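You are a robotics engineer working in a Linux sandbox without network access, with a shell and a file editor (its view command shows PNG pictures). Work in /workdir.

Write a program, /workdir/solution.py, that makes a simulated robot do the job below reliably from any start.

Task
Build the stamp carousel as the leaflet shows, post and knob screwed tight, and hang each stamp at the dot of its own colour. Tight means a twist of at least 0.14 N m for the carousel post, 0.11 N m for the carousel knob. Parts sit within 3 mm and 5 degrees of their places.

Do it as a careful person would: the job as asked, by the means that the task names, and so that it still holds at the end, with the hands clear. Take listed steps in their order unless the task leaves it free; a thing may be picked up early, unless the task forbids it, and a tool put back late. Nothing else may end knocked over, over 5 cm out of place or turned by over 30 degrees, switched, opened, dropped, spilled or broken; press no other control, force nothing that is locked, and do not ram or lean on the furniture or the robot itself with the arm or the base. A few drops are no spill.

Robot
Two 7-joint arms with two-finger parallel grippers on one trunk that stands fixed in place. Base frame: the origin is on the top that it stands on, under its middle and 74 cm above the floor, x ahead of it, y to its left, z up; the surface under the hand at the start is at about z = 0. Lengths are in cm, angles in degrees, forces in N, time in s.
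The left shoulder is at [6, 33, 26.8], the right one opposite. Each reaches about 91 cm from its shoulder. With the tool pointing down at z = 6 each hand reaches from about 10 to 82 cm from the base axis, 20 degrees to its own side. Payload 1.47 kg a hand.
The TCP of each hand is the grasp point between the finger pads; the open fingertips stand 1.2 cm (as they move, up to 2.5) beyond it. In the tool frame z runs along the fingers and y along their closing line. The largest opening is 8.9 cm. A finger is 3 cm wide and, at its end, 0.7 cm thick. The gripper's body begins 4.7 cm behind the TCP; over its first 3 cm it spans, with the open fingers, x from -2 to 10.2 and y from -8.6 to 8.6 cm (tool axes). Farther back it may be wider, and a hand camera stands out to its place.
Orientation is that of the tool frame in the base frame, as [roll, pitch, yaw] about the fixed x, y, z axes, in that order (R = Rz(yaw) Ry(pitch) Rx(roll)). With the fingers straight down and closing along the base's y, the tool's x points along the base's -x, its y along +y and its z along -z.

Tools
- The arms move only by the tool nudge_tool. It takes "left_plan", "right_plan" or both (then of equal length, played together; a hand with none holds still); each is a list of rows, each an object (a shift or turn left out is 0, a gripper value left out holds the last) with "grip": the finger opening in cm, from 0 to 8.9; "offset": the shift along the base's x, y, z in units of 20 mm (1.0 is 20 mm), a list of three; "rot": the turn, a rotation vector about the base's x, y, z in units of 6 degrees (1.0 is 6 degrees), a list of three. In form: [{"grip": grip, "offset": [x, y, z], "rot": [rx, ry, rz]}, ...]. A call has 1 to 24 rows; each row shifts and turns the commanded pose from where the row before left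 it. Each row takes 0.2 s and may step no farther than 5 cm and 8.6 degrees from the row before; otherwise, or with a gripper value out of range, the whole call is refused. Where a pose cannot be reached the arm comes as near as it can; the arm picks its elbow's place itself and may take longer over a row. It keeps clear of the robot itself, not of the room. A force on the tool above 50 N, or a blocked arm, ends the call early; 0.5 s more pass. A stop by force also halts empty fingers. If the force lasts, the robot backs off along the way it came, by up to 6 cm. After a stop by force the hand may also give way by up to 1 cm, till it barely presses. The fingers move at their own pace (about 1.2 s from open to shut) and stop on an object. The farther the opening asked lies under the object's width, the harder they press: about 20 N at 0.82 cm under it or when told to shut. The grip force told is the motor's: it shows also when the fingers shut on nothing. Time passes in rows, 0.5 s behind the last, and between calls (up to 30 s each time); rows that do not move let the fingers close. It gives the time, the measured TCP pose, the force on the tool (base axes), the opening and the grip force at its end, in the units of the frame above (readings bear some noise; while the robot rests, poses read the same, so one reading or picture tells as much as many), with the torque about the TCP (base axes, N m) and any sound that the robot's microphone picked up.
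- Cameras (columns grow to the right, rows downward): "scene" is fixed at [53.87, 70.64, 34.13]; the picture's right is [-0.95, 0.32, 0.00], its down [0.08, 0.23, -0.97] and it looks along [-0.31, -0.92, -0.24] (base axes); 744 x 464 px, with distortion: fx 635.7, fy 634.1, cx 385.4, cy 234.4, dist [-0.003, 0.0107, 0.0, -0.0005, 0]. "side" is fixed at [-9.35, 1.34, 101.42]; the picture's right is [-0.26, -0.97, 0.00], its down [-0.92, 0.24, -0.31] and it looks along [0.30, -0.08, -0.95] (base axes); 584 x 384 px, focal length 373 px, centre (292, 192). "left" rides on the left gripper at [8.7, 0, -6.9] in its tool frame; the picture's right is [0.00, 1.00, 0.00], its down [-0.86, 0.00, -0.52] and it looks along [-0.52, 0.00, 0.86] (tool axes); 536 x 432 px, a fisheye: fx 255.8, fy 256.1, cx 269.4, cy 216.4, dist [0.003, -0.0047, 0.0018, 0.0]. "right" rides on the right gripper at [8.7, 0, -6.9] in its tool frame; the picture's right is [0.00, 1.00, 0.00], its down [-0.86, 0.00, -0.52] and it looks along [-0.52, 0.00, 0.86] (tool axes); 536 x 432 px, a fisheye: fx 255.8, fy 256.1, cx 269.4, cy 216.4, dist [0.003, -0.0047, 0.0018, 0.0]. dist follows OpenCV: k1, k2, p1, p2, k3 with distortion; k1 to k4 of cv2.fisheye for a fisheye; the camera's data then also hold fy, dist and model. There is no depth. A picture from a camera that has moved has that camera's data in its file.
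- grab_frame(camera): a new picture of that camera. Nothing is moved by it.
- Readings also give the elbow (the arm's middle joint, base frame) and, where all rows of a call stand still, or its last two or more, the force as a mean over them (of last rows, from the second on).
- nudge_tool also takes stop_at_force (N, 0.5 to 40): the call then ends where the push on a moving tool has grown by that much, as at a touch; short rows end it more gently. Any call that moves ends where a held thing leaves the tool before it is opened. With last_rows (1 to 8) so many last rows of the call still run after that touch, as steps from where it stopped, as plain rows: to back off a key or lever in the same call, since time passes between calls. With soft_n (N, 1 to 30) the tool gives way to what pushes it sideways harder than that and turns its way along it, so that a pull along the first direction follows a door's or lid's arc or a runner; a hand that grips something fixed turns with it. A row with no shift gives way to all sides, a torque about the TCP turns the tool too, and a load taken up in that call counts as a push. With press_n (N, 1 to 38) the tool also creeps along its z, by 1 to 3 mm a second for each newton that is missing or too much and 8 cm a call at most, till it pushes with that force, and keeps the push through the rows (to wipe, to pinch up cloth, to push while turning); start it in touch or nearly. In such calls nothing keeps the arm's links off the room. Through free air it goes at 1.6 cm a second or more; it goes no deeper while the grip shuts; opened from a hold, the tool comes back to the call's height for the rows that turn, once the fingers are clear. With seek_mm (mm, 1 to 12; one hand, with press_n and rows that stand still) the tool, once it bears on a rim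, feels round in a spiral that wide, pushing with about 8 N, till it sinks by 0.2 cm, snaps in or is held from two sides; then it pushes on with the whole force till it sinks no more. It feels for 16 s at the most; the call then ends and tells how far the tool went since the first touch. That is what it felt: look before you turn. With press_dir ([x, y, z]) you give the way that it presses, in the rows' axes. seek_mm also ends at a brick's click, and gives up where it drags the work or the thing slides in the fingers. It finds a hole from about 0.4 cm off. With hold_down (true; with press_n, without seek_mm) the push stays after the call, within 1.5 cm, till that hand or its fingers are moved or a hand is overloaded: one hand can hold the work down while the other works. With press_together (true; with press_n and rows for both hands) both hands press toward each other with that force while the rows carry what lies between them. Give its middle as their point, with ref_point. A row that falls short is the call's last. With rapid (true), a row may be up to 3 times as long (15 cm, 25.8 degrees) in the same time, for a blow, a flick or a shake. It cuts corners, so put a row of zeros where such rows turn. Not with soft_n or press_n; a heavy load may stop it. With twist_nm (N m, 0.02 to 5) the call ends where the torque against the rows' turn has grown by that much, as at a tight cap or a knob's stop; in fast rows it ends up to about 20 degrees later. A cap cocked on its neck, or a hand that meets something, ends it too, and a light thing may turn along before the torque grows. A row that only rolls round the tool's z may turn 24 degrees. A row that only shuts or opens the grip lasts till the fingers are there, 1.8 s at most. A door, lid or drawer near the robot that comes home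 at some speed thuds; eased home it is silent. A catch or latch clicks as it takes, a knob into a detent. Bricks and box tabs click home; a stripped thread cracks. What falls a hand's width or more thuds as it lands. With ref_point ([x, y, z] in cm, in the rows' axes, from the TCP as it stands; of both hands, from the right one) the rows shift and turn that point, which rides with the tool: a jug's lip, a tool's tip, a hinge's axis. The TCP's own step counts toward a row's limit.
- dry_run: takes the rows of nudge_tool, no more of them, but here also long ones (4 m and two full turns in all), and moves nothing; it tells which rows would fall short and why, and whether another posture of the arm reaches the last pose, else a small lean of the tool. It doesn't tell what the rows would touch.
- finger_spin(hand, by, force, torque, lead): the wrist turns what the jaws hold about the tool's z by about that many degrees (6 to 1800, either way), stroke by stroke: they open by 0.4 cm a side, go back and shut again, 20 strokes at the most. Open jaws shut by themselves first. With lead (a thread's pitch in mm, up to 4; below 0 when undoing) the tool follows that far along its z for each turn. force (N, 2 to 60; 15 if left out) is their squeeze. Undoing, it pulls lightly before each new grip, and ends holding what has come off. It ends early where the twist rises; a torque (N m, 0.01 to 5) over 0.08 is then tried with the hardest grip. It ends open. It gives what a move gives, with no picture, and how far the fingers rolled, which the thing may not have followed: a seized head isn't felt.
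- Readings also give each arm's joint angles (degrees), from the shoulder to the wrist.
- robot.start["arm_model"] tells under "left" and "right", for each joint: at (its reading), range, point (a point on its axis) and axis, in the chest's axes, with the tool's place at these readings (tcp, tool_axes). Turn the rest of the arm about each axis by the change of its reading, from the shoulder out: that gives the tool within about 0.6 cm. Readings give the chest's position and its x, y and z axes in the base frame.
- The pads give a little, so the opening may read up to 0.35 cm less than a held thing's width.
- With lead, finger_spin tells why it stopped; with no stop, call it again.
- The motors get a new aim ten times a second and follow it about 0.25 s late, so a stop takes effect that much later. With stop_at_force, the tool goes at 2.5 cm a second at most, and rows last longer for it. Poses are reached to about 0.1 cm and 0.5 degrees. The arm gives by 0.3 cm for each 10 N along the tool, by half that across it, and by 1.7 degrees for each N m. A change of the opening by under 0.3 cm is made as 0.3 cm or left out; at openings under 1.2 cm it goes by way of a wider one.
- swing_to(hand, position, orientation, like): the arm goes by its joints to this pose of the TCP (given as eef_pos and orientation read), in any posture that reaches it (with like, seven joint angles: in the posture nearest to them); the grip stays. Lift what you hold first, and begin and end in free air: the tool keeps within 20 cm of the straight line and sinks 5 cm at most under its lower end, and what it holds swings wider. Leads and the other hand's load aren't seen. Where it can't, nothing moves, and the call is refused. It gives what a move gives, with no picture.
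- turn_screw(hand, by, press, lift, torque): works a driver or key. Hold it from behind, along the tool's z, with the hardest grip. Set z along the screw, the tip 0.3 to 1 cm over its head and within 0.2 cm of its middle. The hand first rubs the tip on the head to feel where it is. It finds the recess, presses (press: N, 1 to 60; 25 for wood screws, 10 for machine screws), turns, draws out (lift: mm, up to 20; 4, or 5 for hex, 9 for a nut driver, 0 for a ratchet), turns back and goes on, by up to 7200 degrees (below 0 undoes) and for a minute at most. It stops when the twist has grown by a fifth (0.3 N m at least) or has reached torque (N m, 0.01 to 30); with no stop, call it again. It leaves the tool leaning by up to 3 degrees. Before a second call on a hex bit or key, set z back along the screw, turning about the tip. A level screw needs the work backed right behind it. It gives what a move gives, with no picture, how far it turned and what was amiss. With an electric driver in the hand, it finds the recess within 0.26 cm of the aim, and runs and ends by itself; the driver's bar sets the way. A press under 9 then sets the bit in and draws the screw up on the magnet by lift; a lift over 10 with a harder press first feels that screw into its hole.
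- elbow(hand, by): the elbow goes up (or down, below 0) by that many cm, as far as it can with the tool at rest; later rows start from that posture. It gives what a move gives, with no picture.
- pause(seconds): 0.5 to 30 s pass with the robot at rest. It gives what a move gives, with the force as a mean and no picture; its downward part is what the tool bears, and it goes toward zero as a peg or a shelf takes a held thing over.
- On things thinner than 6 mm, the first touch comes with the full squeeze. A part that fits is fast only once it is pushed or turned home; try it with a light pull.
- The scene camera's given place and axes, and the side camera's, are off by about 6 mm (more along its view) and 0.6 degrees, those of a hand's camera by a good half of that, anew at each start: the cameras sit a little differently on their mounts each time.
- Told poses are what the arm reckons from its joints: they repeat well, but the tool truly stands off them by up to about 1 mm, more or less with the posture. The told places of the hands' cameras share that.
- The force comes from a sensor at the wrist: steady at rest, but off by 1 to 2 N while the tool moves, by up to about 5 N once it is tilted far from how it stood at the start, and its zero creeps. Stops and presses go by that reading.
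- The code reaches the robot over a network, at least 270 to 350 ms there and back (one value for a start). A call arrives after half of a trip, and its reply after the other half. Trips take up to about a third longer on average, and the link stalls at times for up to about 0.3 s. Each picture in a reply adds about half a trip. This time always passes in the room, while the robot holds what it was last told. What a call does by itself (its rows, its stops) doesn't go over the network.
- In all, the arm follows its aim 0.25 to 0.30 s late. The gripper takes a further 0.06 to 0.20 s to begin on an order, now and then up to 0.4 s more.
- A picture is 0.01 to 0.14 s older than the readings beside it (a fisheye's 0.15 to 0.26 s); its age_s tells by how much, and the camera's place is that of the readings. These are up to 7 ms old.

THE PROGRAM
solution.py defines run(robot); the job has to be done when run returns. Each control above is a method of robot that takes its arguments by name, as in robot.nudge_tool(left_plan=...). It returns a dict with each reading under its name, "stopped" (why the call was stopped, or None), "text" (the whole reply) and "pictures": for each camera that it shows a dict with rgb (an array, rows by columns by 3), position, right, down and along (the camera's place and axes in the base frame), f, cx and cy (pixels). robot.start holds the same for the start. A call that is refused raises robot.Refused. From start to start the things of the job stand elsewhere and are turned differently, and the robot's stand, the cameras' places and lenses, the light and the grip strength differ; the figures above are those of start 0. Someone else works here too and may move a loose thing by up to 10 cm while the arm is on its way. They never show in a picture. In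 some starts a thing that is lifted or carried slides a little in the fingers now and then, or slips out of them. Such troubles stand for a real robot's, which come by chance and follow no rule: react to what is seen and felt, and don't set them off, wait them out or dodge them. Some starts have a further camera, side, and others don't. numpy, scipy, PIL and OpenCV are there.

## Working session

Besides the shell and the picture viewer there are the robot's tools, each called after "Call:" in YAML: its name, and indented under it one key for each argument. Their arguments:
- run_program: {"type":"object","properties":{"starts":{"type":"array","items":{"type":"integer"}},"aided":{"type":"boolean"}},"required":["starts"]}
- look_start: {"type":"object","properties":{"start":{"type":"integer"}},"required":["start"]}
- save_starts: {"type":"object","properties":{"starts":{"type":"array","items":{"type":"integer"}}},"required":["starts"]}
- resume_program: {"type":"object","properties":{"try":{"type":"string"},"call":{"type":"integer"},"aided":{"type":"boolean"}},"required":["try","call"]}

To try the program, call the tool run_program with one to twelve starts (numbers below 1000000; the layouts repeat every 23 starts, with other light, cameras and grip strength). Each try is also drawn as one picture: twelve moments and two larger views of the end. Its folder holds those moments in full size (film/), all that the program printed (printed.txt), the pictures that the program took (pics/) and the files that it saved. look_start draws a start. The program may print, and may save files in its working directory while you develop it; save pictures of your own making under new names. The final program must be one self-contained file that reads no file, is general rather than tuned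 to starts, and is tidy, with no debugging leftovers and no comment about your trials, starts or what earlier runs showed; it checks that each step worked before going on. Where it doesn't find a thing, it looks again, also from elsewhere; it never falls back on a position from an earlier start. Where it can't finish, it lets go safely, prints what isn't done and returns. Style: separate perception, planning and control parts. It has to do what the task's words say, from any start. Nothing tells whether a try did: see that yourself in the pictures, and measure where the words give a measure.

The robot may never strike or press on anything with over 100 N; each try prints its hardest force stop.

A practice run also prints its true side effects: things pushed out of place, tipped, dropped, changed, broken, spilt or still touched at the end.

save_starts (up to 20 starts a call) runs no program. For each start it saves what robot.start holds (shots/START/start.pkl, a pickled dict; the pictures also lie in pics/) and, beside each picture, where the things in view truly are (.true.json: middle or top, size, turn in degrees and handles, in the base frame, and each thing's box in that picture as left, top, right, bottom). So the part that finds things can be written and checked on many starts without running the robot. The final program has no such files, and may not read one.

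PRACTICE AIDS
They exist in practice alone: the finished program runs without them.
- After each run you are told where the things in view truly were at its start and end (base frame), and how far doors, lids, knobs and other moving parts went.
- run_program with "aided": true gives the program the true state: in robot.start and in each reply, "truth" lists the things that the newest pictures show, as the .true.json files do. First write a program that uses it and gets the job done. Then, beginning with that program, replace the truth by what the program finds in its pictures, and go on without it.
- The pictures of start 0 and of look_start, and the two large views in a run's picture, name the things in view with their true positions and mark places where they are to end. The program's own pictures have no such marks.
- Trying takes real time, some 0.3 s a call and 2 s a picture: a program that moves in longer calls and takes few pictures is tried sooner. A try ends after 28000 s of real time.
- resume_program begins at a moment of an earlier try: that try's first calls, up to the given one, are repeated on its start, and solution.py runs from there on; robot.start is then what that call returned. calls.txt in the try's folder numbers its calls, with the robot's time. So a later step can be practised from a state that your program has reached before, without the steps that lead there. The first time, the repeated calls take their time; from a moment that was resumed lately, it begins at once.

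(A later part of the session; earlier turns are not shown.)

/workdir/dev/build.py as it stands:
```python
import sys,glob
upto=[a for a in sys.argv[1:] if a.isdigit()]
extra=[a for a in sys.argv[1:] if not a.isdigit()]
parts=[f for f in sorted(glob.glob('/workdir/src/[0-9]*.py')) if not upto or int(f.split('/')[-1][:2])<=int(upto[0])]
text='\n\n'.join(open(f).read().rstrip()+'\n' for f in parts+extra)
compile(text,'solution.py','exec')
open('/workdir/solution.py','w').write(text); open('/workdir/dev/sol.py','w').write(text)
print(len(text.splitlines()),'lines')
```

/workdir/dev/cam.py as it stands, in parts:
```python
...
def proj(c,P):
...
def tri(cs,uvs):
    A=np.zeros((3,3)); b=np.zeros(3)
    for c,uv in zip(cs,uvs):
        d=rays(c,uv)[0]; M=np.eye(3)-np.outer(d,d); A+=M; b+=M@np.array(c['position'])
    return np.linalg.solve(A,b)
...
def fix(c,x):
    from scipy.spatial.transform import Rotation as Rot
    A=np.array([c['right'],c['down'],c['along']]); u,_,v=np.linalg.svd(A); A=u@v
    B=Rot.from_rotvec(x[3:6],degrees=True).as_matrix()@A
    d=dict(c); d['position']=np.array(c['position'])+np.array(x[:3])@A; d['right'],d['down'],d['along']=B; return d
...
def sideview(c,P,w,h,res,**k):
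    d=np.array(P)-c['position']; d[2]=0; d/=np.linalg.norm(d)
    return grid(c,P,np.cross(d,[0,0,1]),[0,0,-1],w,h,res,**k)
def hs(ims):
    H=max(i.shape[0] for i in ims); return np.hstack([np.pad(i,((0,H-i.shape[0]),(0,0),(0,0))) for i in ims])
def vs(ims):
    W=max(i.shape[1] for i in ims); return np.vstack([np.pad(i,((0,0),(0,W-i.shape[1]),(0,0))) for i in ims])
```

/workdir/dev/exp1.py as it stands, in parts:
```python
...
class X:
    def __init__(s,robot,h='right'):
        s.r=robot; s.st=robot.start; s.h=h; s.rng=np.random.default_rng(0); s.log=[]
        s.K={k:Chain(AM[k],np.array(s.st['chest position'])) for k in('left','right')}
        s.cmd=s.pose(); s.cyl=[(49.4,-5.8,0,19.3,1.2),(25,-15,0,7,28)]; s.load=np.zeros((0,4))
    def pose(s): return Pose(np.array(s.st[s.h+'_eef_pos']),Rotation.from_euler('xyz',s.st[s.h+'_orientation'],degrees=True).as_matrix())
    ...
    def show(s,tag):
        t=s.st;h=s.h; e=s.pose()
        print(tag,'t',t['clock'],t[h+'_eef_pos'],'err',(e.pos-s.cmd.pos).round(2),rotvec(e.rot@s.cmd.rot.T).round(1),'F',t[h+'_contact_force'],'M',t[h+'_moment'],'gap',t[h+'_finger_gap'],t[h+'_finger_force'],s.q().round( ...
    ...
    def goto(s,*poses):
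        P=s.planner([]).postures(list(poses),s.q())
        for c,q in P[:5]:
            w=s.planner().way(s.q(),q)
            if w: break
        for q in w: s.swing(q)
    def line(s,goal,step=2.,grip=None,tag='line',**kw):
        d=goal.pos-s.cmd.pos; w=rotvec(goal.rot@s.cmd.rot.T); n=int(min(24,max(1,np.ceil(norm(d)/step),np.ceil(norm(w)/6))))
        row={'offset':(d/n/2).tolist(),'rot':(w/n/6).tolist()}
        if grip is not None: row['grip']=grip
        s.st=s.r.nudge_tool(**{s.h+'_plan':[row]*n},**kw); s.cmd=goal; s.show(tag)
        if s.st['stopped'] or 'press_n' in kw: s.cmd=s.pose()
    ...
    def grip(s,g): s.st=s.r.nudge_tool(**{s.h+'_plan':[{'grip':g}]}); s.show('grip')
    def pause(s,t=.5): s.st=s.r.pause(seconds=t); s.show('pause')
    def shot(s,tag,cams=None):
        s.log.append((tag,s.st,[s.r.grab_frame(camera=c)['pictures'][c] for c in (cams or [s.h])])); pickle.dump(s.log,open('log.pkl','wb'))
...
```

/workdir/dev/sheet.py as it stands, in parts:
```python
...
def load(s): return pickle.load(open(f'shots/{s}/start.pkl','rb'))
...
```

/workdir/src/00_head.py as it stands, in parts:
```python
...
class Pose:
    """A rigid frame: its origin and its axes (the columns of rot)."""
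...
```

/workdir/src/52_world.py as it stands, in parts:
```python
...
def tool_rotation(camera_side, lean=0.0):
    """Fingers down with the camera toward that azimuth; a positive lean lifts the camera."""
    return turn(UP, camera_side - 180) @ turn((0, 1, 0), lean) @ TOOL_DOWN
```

View /workdir/v/a.png

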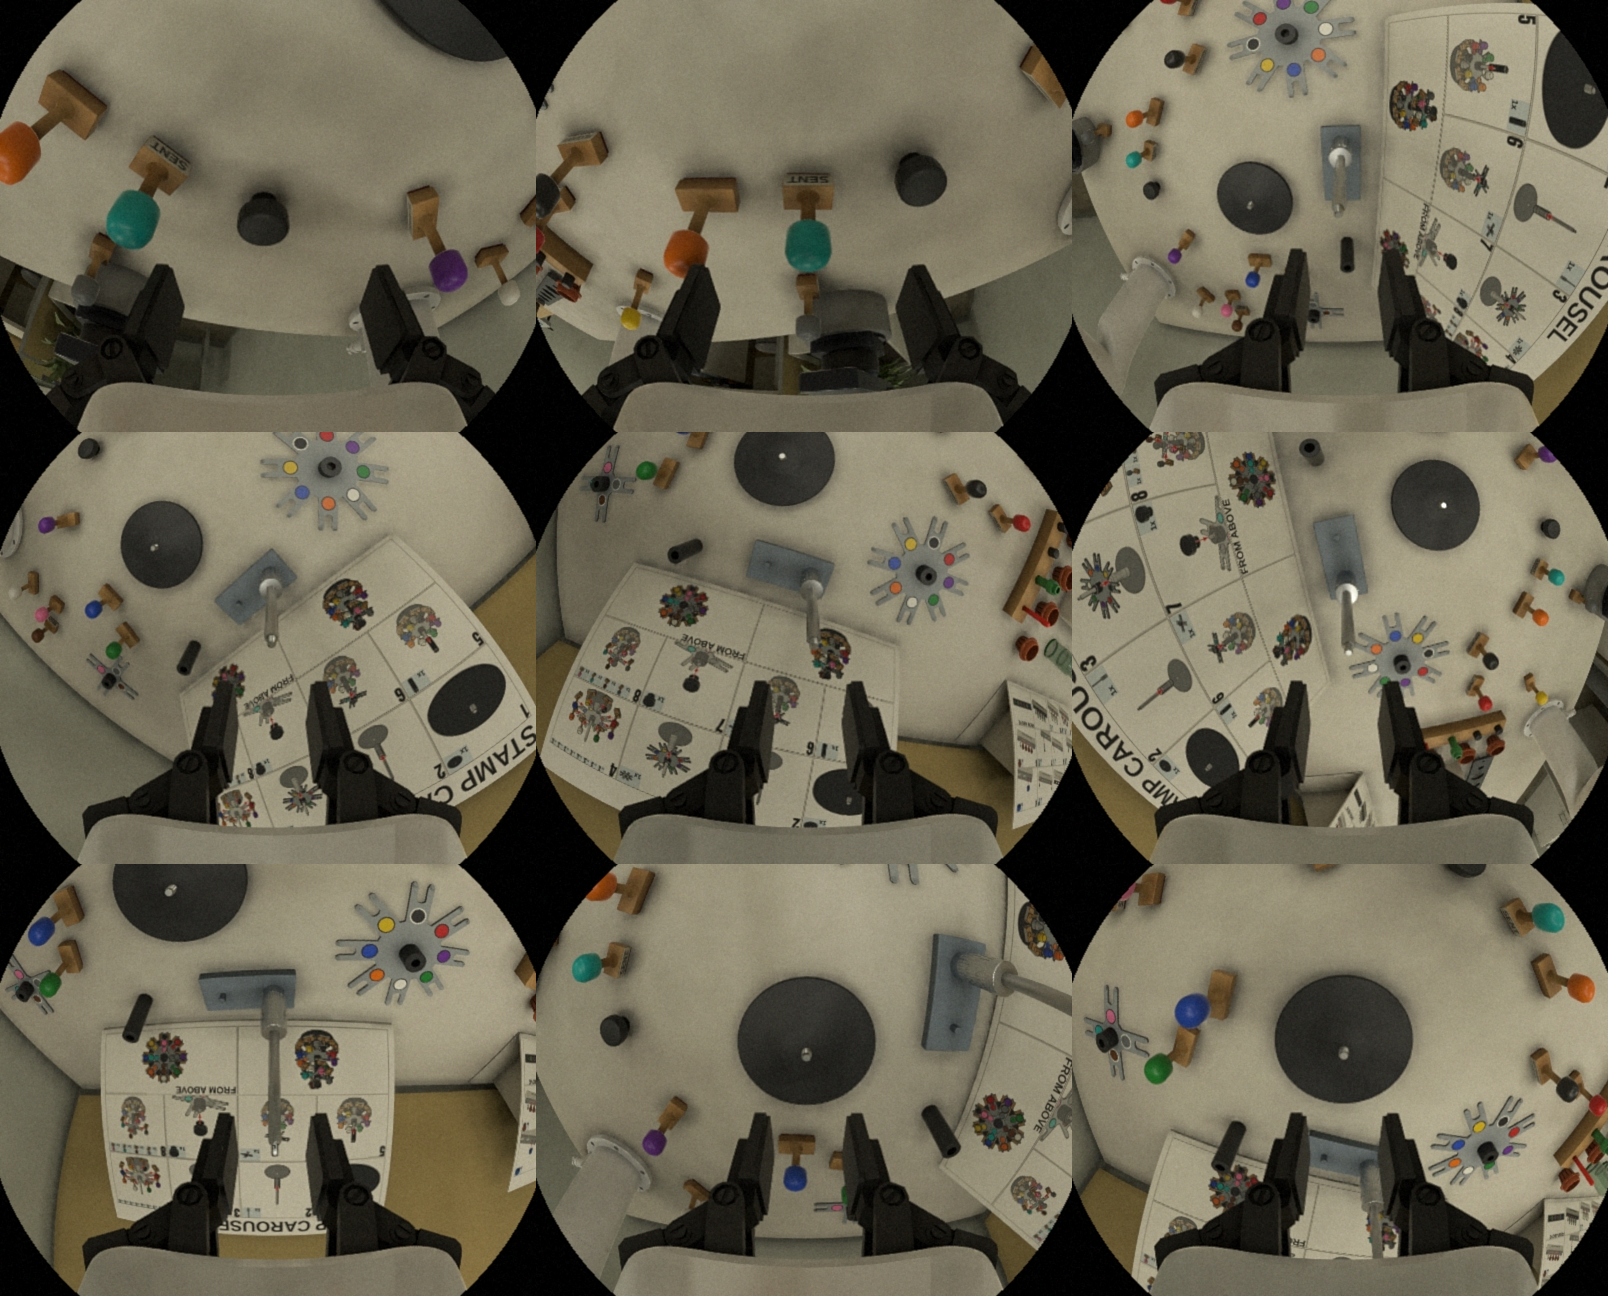

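View /workdir/start0/pics/000_scene.png

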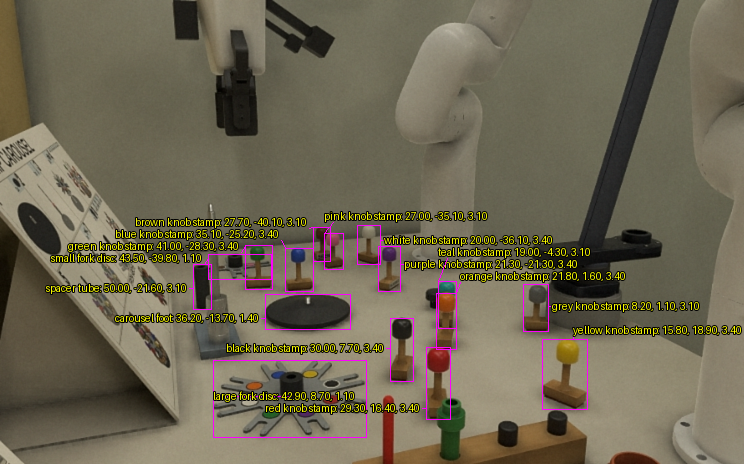

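```bash
cd /workdir && python3 - <<'E'
import sys; sys.path.insert(0,'dev')
from cam import *
L=pickle.load(open('runs/006_start0/log.pkl','rb'))
x=pickle.load(open('dev/cal0.pkl','rb'))['right']
C=[fix(p[0],x) for t,s,p in L]
# knob
k=tri([C[0],C[1],C[7]],[(263,221),(921-536,182),(614-536,1030-864)]); print('knob top',k)
a=sideview(C[0],[k[0],k[1],1.5],6,7,70,gain=2.5); b=sideview(C[1],[k[0],k[1],1.5],6,7,70,gain=2.5)
c=sideview(C[7],[k[0],k[1],1.5],6,7,70,gain=2.5)
t=sideview(C[1],[19,-4.3,3],6,9,70)
t2=sideview(C[0],[19,-4.3,3],6,9,70)
s=tri([C[7],C[8]],[(806-536,1053-864),(1343-1072,1053-864)]); print('stud',s)
f=sideview(C[7],[s[0],s[1],2],4,5,100,gain=2);f2=sideview(C[8],[s[0],s[1],2],4,5,100,gain=2)
cv2.imwrite('v/a.png',vs([hs([a,b,c]),hs([t,t2,f,f2])]))
p=tri([C[2],C[3],C[4],C[5],C[6]],[(1339-1072,211),(272,640-432),(813-536,640-432),(1348-1072,652-432),(275,1152-864)]); print('post',p)
cv2.imwrite('v/b.png',hs([sideview(C[i],[p[0],p[1],10],5,22,50) for i in (2,3,4,5,6,7)]))
E
```

```text
knob top [ 17.13173094 -11.06702513   1.21706057]
stud [ 36.1746495  -13.65617479   2.12434546]
post [49.03372316 -5.46361833 18.14869255]
```

View /workdir/v/a.png

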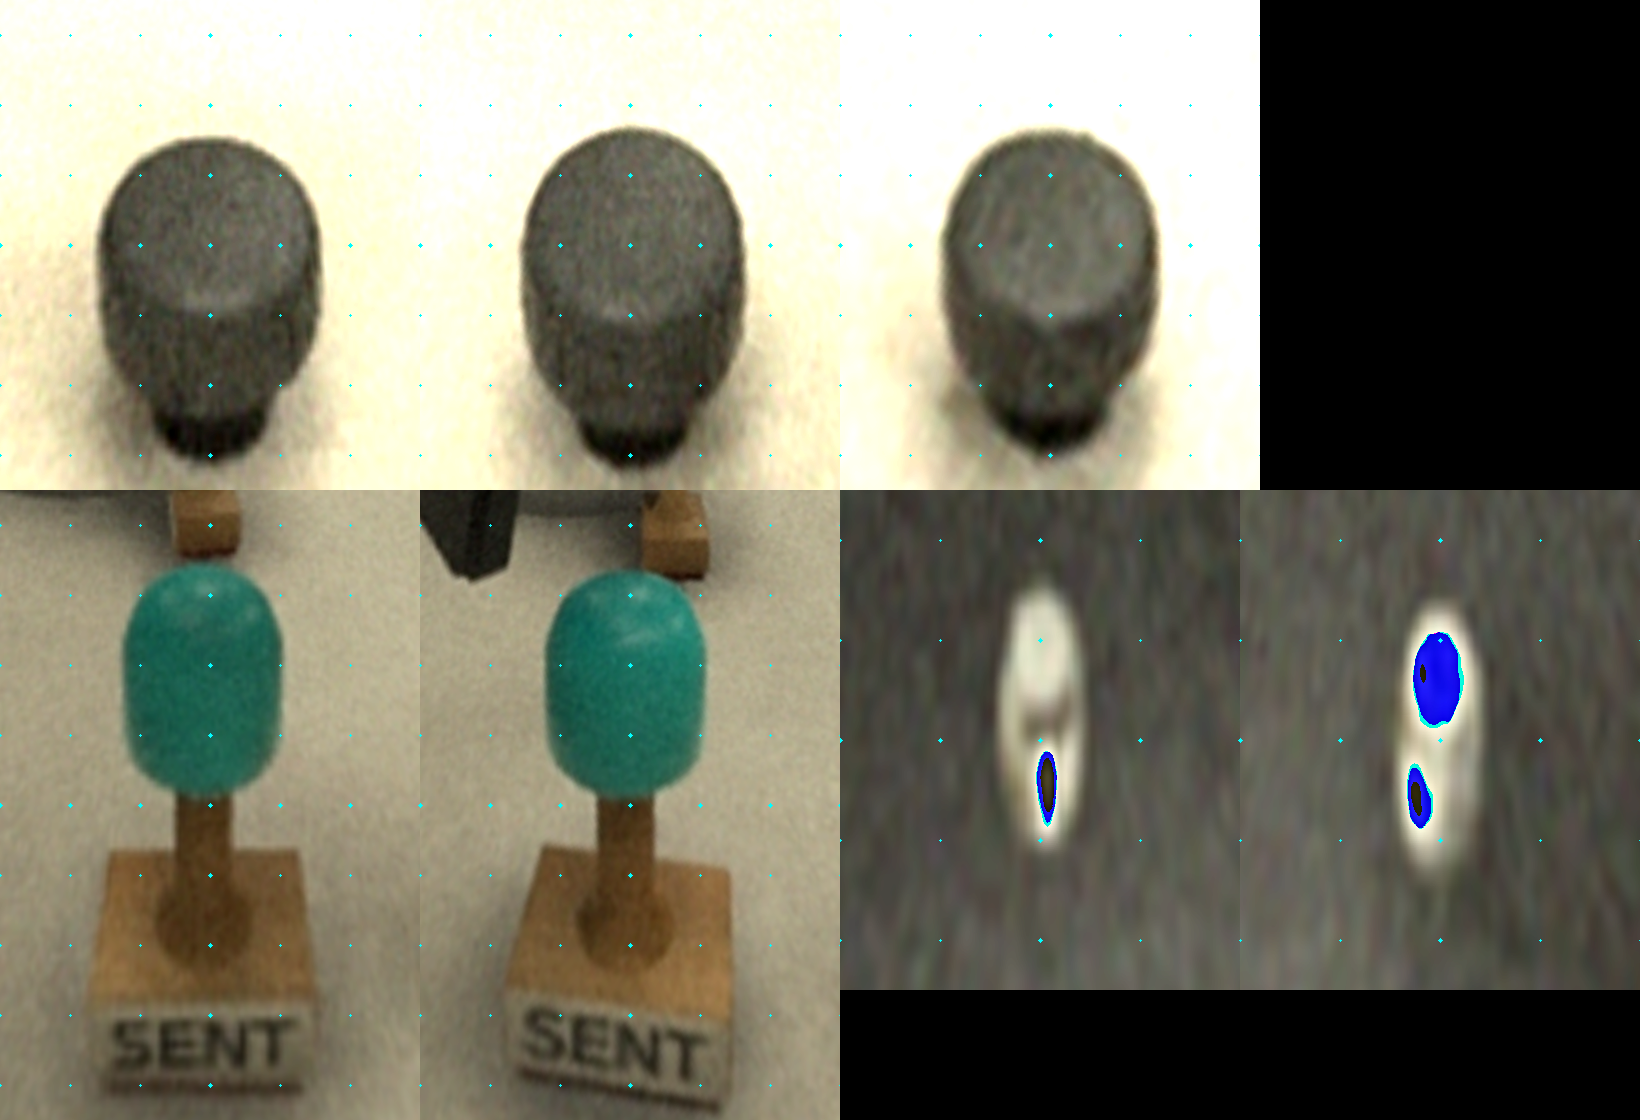

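View /workdir/v/b.png

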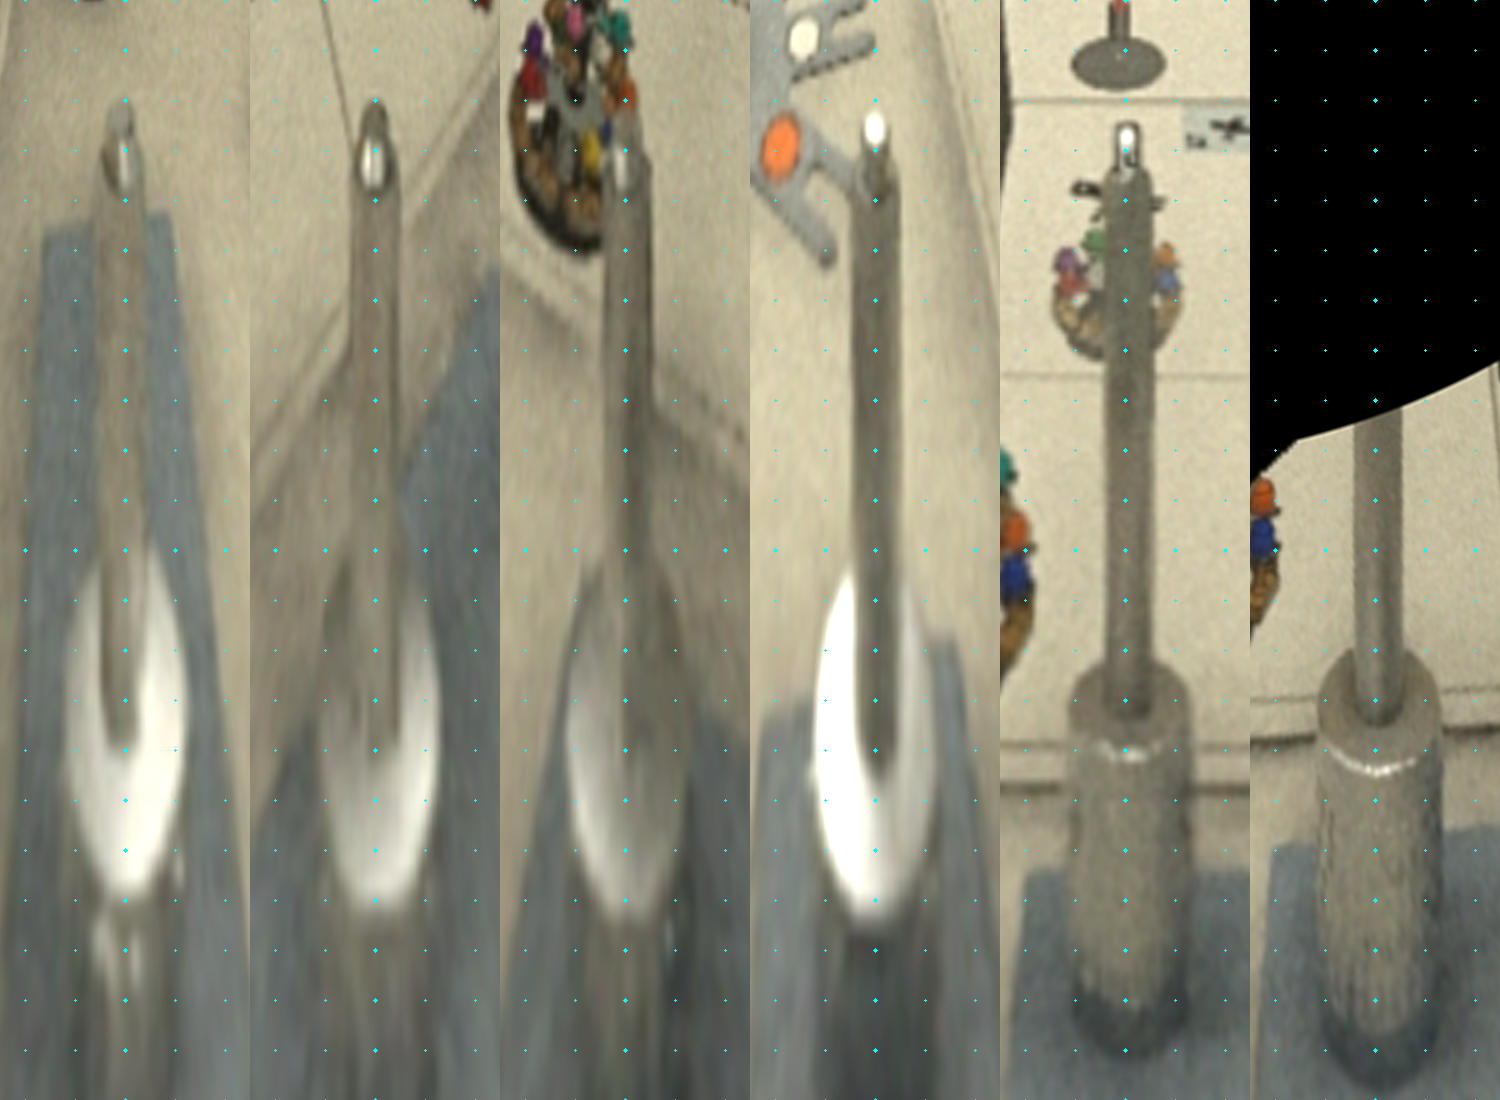

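```bash
cd /workdir
sed -i 's/(49.4,-5.8,0,19.3,1.2)/(49.05,-5.48,0,18.6,1.2)/' dev/exp1.py
cat >> dev/exp1.py <<'E'
    def call(s,name,**kw):
        s.st=getattr(s.r,name)(**kw); s.show(name); print('   TEXT',s.st['text'][-700:].replace('\n',' | ')); s.cmd=s.pose()
E
cat > dev/e.py <<'E'
def run(robot):
    L=X(robot,'left'); L.goto(Pose(np.array([35,35,30.]),tool_rotation(150)))
    x=X(robot); x.st=L.st
    x.grip(3.5)
    R=tool_rotation(60)
    P=lambda a,b,c: Pose(np.array([a,b,c],float),R)
    x.goto(P(49.05,-5.48,25),P(49.05,-5.48,14.6),P(49.05,-5.48,20),P(36.17,-13.66,20),P(36.17,-13.66,14)); x.pause(); x.shot('above')
    x.line(P(49.05,-5.48,14.6),stop_at_force=8); x.pause()
    x.shot('at')
    x.grip(0); x.pause(); x.shot('held',['right','scene'])
    x.line(P(49.05,-5.48,15.6),step=.5); x.pause()
    x.line(P(49.05,-5.48,19),step=1); x.pause(); x.shot('lifted',['right','scene'])
    x.line(P(36.17,-13.66,19),step=1.5); x.pause(); x.shot('over',['right','scene'])
    x.line(P(36.17,-13.66,13),step=.25,stop_at_force=4); x.pause(); x.shot('touch',['right','scene'])
    x.call('nudge_tool',right_plan=[{}]*3,press_n=8,seek_mm=4); x.pause()
    x.call('finger_spin',hand='right',by=720,lead=1.25,torque=0.2); x.shot('spun',['right','scene'])
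E
python3 dev/build.py dev/am.py dev/exp1.py dev/e.py
```

```text
472 lines
```

Call:
run_program:
  starts: [0]

```text
start 0: the program ran to its end; ended at 132 s after 31 calls; force stops 0; side effects: none; picture: runs/007_start0/film.png
truly, at the start (base frame, cm): carousel foot middle [36.2, -13.7, 1.4], turned -167.0 degrees; spacer tube middle [50.0, -21.6, 3.1], turned 51.0 degrees; large fork disc middle [42.9, 8.7, 1.1], turned -83.0 degrees; black knob stamp middle [30.0, 7.7, 3.4], turned 59.0 degrees; yellow knob stamp middle [15.8, 18.9, 3.4], turned -64.0 degrees; blue knob stamp middle [35.1, -25.2, 3.4], turned -2.0 degrees; orange knob stamp middle [21.8, 1.6, 3.4], turned -119.0 degrees; white knob stamp middle [20.0, -36.1, 3.4], turned -61.0 degrees; green knob stamp middle [41.0, -28.3, 3.4], turned -12.0 degrees; purple knob stamp middle [21.3, -21.3, 3.4], turned -135.0 degrees; red knob stamp middle [29.3, 16.4, 3.4], turned 70.0 degrees; small fork disc middle [43.5, -39.8, 1.1], turned -89.0 degrees; pink knob stamp middle [27.0, -35.1, 3.1], turned 7.0 degrees; teal knob stamp middle [19.0, -4.3, 3.1], turned 63.0 degrees; brown knob stamp middle [27.7, -40.1, 3.1], turned -174.0 degrees; grey knob stamp middle [8.2, 1.1, 3.1], turned -20.0 degrees
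truly, at the end (base frame, cm): carousel foot middle [36.3, -13.7, 1.4], turned -167.0 degrees; spacer tube middle [50.0, -21.6, 3.1], turned 51.0 degrees; large fork disc middle [42.9, 8.7, 1.1], turned -83.0 degrees; black knob stamp middle [30.0, 7.7, 3.4], turned 59.0 degrees; yellow knob stamp middle [15.8, 18.9, 3.4], turned -64.0 degrees; blue knob stamp middle [35.1, -25.2, 3.4], turned -2.0 degrees; orange knob stamp middle [21.8, 1.6, 3.4], turned -119.0 degrees; white knob stamp middle [20.0, -36.1, 3.4], turned -61.0 degrees; green knob stamp middle [41.0, -28.3, 3.4], turned -12.0 degrees; purple knob stamp middle [21.3, -21.3, 3.4], turned -135.0 degrees; red knob stamp middle [29.3, 16.4, 3.4], turned 70.0 degrees; small fork disc middle [43.5, -39.8, 1.1], turned -89.0 degrees; pink knob stamp middle [27.0, -35.1, 3.1], turned 7.0 degrees; teal knob stamp middle [19.0, -4.3, 3.1], turned 63.0 degrees; brown knob stamp middle [27.7, -40.1, 3.1], turned -174.0 degrees; grey knob stamp middle [8.2, 1.1, 3.1], turned -20.0 degrees
] M [0.01, 0.06, -0.01] gap 0.99 20.2 [-47. -56.  70. 141.  53.  75. -70.] stopped in row 15 (right hand): the force on the tool changed by as much as was asked; the commanded pose now lies on the row's line, as far along as the tool got 
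pause t 44.4 [36.17, -13.66, 15.74] err [0. 0. 0.] [0. 0. 0.] F [0.3, 0.0, -2.9] M [-0.02, 0.08, -0.01] gap 0.99 19.8 [-47. -56.  70. 141.  53.  75. -70.]  
nudge_tool t 62.9 [36.33, -13.69, 15.55] err [ 0.16 -0.03 -0.19] [ 0.6 -0.3  1.2] F [2.8, 6.7, 4.7] M [0.07, 0.12, 0.0] gap 0.99 20.7 [-46. -52.  69. 142.  52.  72. -70.]  {'the right tool went since the first touch': [0.15, -0.01, -0.18]}
   TEXT er_gap: 8.89 | left_finger_force: 0.0 | left_joint angles: [-16.0, -38.1, 8.9, 137.8, 5.6, 79.9, 140.1] | left_elbow: [-7.2, 28.39, 53.09] | right_eef_pos: [36.33, -13.69, 15.55] | right_orientation: [179.9, -0.7, 61.1] | right_contact_force: [2.8, 6.7, 4.7] | right_mean force: [-0.08, -0.48, 6.24] | right_moment: [0.07, 0.12, 0.0] | right_finger_gap: 0.99 | right_finger_force: 20.7 | right_joint angles: [-45.5, -52.5, 69.3, 142.1, 51.9, 71.7, -69.7] | right_elbow: [-6.0, -13.8, 46.09] | right joints allow a turn about the tool's z of: [70.0, -130.0] | the right tool went since the first touch: [0.15, -0.01, -0.18] | chest position: [0.01, 0.0, 26.81] | chest axes: [[1.0, 0.0, 0.0001], [0.0, 1.0, 0.0], [-0.0001, 0.0, 1.0]]
pause t 64.3 [36.33, -13.69, 15.55] err [0. 0. 0.] [-0.  -0.1 -0. ] F [2.7, 6.6, 4.8] M [0.1, 0.1, -0.01] gap 0.99 19.8 [-46. -52.  69. 142.  52.  72. -70.]  
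finger_spin t 131.2 [36.38, -13.74, 15.39] err [ 0.05 -0.05 -0.16] [ -0.4   0.7 -49.9] F [0.3, -0.3, 0.0] M [0.04, 0.06, 0.0] gap 1.71 0.0 [ -5. -19.  37. 146.  15.  51.  10.]  {'fingers rolled': 710.0, 'strokes': 8}
   TEXT ct_force: [0.3, -0.1, 0.2] | left_mean force: [0.29, -0.01, 0.21] | left_moment: [0.01, 0.05, 0.0] | left_finger_gap: 8.89 | left_finger_force: 0.0 | left_joint angles: [-16.1, -38.1, 9.0, 137.8, 5.6, 79.9, 140.1] | left_elbow: [-7.21, 28.29, 53.1] | right_eef_pos: [36.38, -13.74, 15.39] | right_orientation: [-180.0, 0.1, 11.2] | right_contact_force: [0.3, -0.3, 0.0] | right_mean force: [0.29, -0.09, -0.17] | right_moment: [0.04, 0.06, 0.0] | right_finger_gap: 1.71 | right_finger_force: 0.0 | right_joint angles: [-5.4, -19.1, 37.0, 145.5, 14.8, 51.0, 9.5] | right_elbow: [0.71, -29.31, 55.89] | chest position: [0.01, 0.0, 26.81] | chest axes: [[1.0, 0.0, 0.0], [0.0, 1.0, 0.0], [0.0, 0.0, 1.0]] | fingers rolled: 710.0 | strokes: 8
```

```bash
cd /workdir && grep -v TEXT runs/007_start0/printed.txt | cut -c1-260; cat runs/007_start0/calls.txt | tail -8 | cut -c1-200; cat > dev/mont.py <<'E'
import sys; sys.path.insert(0,'/workdir/dev')
from cam import *
L=pickle.load(open(glob.glob(f'/workdir/runs/{int(sys.argv[1]):03d}_*')[0]+'/log.pkl','rb'))
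ims=[]
for t,s,ps in L:
    for p in ps:
        im=p['rgb'][...,::-1].copy()
        if im.shape[1]!=536: 
            c=sys.argv[2:] and [float(a) for a in sys.argv[2:5]] or [36,-13.7,9]
            u,v=proj(p,c); im=cv2.resize(cv2.getRectSubPix(im,(268,216),(float(u),float(v))),(536,432),interpolation=cv2.INTER_CUBIC)
        cv2.putText(im,t,(5,20),0,.7,(0,255,255),2); ims.append(im)
for k in range(0,len(ims),12):
    cv2.imwrite(f'/workdir/v/m{k//12}.png',vs([hs(ims[i:i+4]) for i in range(k,min(k+12,len(ims)),4)]))
print(len(ims))
E
python3 dev/mont.py 7
```

```text
swing t 6.4 [34.93, 34.99, 30.01] err [-0.07 -0.01  0.01] [0.  0.  0.1] F [0.3, -0.2, 0.2] M [0.02, 0.04, 0.0] gap 8.89 0.1 [-16. -38.   9. 138.   6.  80. 140.]  
grip t 8.3 [40.26, -43.83, 30.18] err [-0.01 -0.01 -0.01] [0. 0. 0.] F [-0.1, 0.0, 0.1] M [-0.01, -0.01, 0.0] gap 3.53 0.1 [-56. -28.  31. 127.  14.  78. 149.]  
swing t 13.6 [49.04, -5.42, 25.01] err [-0.01  0.06  0.01] [-0.  -0.1  0.1] F [0.4, 0.0, -0.6] M [-0.01, 0.07, 0.0] gap 3.53 0.1 [-78. -48.  85. 101.  48.  86. -60.]  
pause t 14.9 [49.04, -5.45, 25.03] err [-0.01  0.03  0.03] [-0.1 -0.1 -0. ] F [0.3, 0.2, -0.3] M [-0.04, 0.05, 0.0] gap 3.53 0.0 [-78. -48.  85. 101.  48.  86. -60.]  
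line t 20.6 [49.07, -5.55, 14.6] err [ 0.02 -0.07  0.  ] [-0.1 -0.1 -0.1] F [0.3, 0.0, -0.1] M [-0.01, 0.06, -0.01] gap 3.53 0.1 [-80. -53.  94. 111.  56.  74. -64.]  
pause t 21.9 [49.07, -5.51, 14.63] err [ 0.02 -0.03  0.03] [-0.1 -0.1 -0. ] F [-0.1, 0.0, -0.2] M [-0.01, 0.0, -0.01] gap 3.53 0.1 [-80. -53.  94. 111.  56.  74. -64.]  
grip t 24.2 [49.07, -5.51, 14.63] err [ 0.02 -0.03  0.03] [-0.1 -0.1 -0. ] F [0.3, -0.2, -0.3] M [0.02, 0.07, 0.0] gap 0.99 20.3 [-80. -53.  94. 111.  56.  74. -64.]  
pause t 25.6 [49.07, -5.51, 14.63] err [ 0.02 -0.03  0.03] [-0.1 -0.1 -0. ] F [0.2, 0.0, -0.4] M [-0.01, 0.05, 0.0] gap 0.99 19.6 [-80. -53.  94. 111.  56.  74. -64.]  
line t 28.0 [49.02, -5.47, 15.64] err [-0.03  0.01  0.04] [-0.1 -0.1 -0. ] F [0.0, 0.5, -2.1] M [-0.08, 0.01, 0.0] gap 0.99 19.9 [-79. -52.  93. 110.  54.  75. -64.]  
pause t 29.4 [49.02, -5.49, 15.61] err [-0.03 -0.01  0.01] [-0.1 -0.1 -0. ] F [0.0, 0.2, -1.9] M [-0.03, 0.0, 0.0] gap 0.99 19.7 [-79. -52.  93. 110.  54.  75. -64.]  
line t 31.1 [49.0, -5.46, 19.02] err [-0.05  0.02  0.02] [-0.1 -0.1 -0. ] F [0.1, -0.1, -1.6] M [0.01, 0.01, -0.01] gap 0.99 20.2 [-78. -50.  90. 108.  51.  79. -62.]  
pause t 32.5 [49.01, -5.48, 19.03] err [-0.04  0.    0.03] [-0.1 -0.1 -0. ] F [0.3, 0.1, -1.8] M [-0.02, 0.06, 0.0] gap 0.99 20.3 [-78. -50.  90. 108.  51.  79. -62.]  
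line t 36.7 [36.15, -13.62, 19.01] err [-0.02  0.04  0.01] [-0.1 -0.1 -0. ] F [0.1, 0.0, -1.6] M [0.0, 0.03, -0.01] gap 0.99 19.9 [-46. -56.  65. 138.  50.  80. -69.]  
pause t 38.1 [36.18, -13.6, 19.0] err [0.01 0.06 0.  ] [-0.1 -0.1 -0. ] F [0.2, -0.1, -1.3] M [0.01, 0.04, -0.01] gap 0.99 19.8 [-46. -56.  65. 138.  50.  80. -69.]  
line t 43.0 [36.17, -13.66, 15.74] err [0.   0.   2.74] [-0.1 -0.1 -0.1] F [0.4, 0.1, -2.2] M [0.01, 0.06, -0.01] gap 0.99 20.2 [-47. -56.  70. 141.  53.  75. -70.] stopped in row 15 (right hand): the force on the tool changed by as much as was asked; the comm
pause t 44.4 [36.17, -13.66, 15.74] err [0. 0. 0.] [0. 0. 0.] F [0.3, 0.0, -2.9] M [-0.02, 0.08, -0.01] gap 0.99 19.8 [-47. -56.  70. 141.  53.  75. -70.]  
nudge_tool t 62.9 [36.33, -13.69, 15.55] err [ 0.16 -0.03 -0.19] [ 0.6 -0.3  1.2] F [2.8, 6.7, 4.7] M [0.07, 0.12, 0.0] gap 0.99 20.7 [-46. -52.  69. 142.  52.  72. -70.]  {'the right tool went since the first touch': [0.15, -0.01, -0.18]}
pause t 64.3 [36.33, -13.69, 15.55] err [0. 0. 0.] [-0.  -0.1 -0. ] F [2.7, 6.6, 4.8] M [0.1, 0.1, -0.01] gap 0.99 19.8 [-46. -52.  69. 142.  52.  72. -70.]  
finger_spin t 131.2 [36.38, -13.74, 15.39] err [ 0.05 -0.05 -0.16] [ -0.4   0.7 -49.9] F [0.3, -0.3, 0.0] M [0.04, 0.06, 0.0] gap 1.71 0.0 [ -5. -19.  37. 146.  15.  51.  10.]  {'fingers rolled': 710.0, 'strokes': 8}
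24 44.4 s pause
25 44.8 s grab_frame
26 45.3 s grab_frame
27 62.9 s nudge_tool
28 64.3 s pause
29 131.2 s finger_spin
30 131.6 s grab_frame
31 132.1 s grab_frame
12
```

View /workdir/v/m0.png

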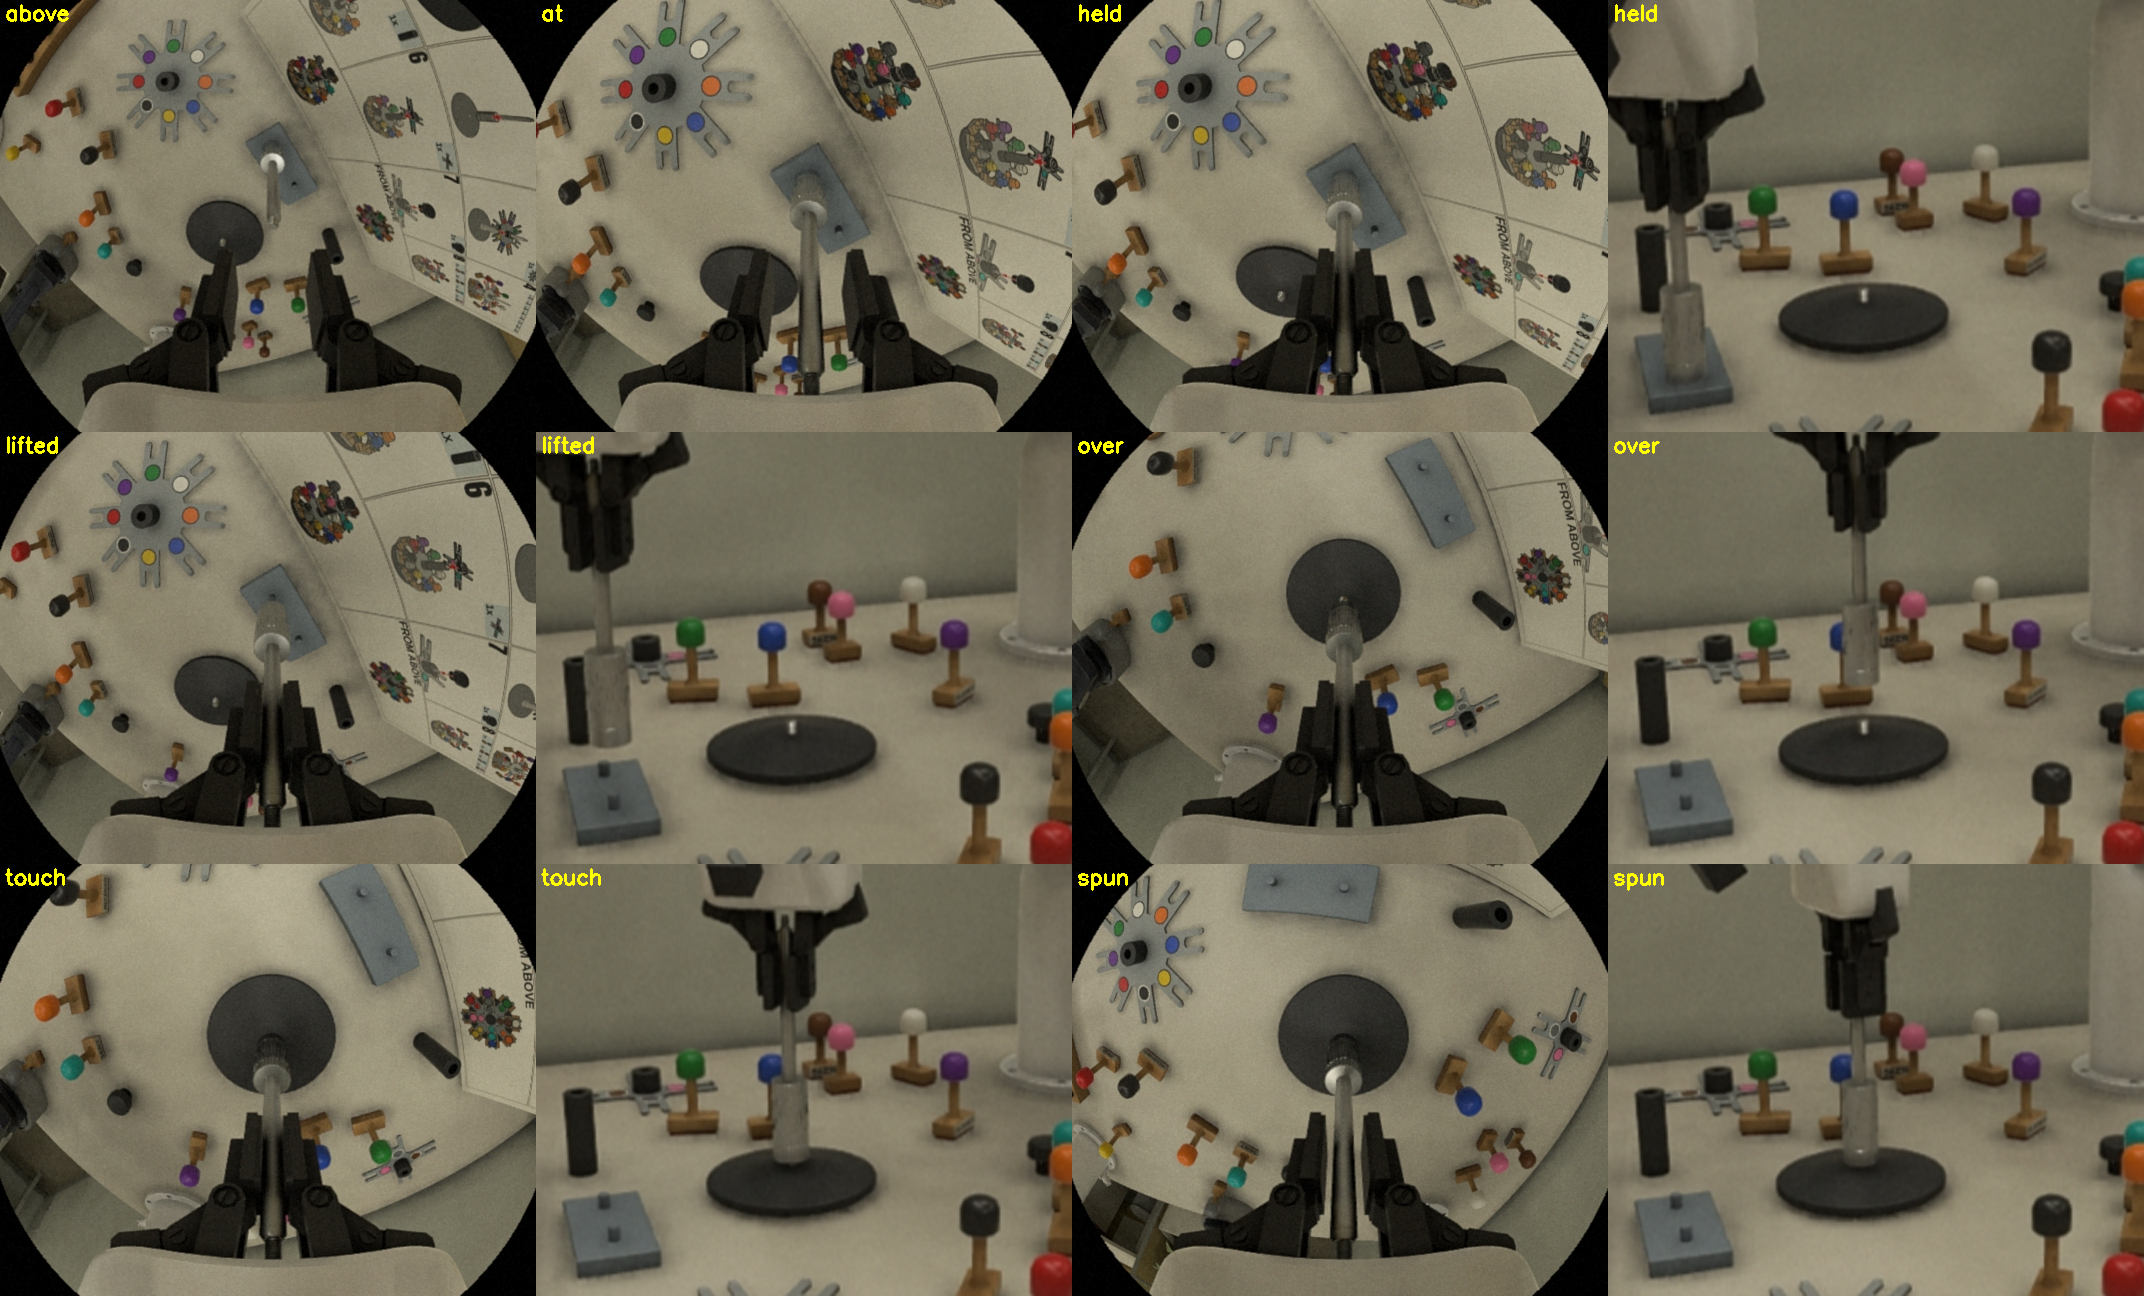

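```bash
cd /workdir && sed -i "s/; print('   TEXT',s.st\['text'\]\[-700:\].replace('\\\\n',' | '))//" dev/exp1.py && tail -3 dev/exp1.py && sed -i 's/s.r=robot; s.st=robot.start;/s.r=robot; s.st=robot.start if "clock" in robot.start and "right_eef_pos" in robot.start else robot.pause(seconds=.5);/' dev/exp1.py
cat > dev/e.py <<'E'
def run(robot):
    x=X(robot)
    x.call('finger_spin',hand='right',by=1800,lead=1.25,torque=0.2); print(x.st['text'][:400]); x.shot('spun',['right','scene'])
    x.grip(0)
    for i in range(10):
        x.call('nudge_tool',right_plan=[{'rot':[0,0,-.25]}]*2)
    x.grip(2); x.shot('end',['right','scene'])
E
python3 dev/build.py dev/am.py dev/exp1.py dev/e.py
```

```text
        R=tool_rotation(side,lean); return Pose(np.array(pt)-R@np.array([-.515,0,.857])*d-R@CAMERA_AT,R)
    def call(s,name,**kw):
        s.st=getattr(s.r,name)(**kw); s.show(name); s.cmd=s.pose()
463 lines
```

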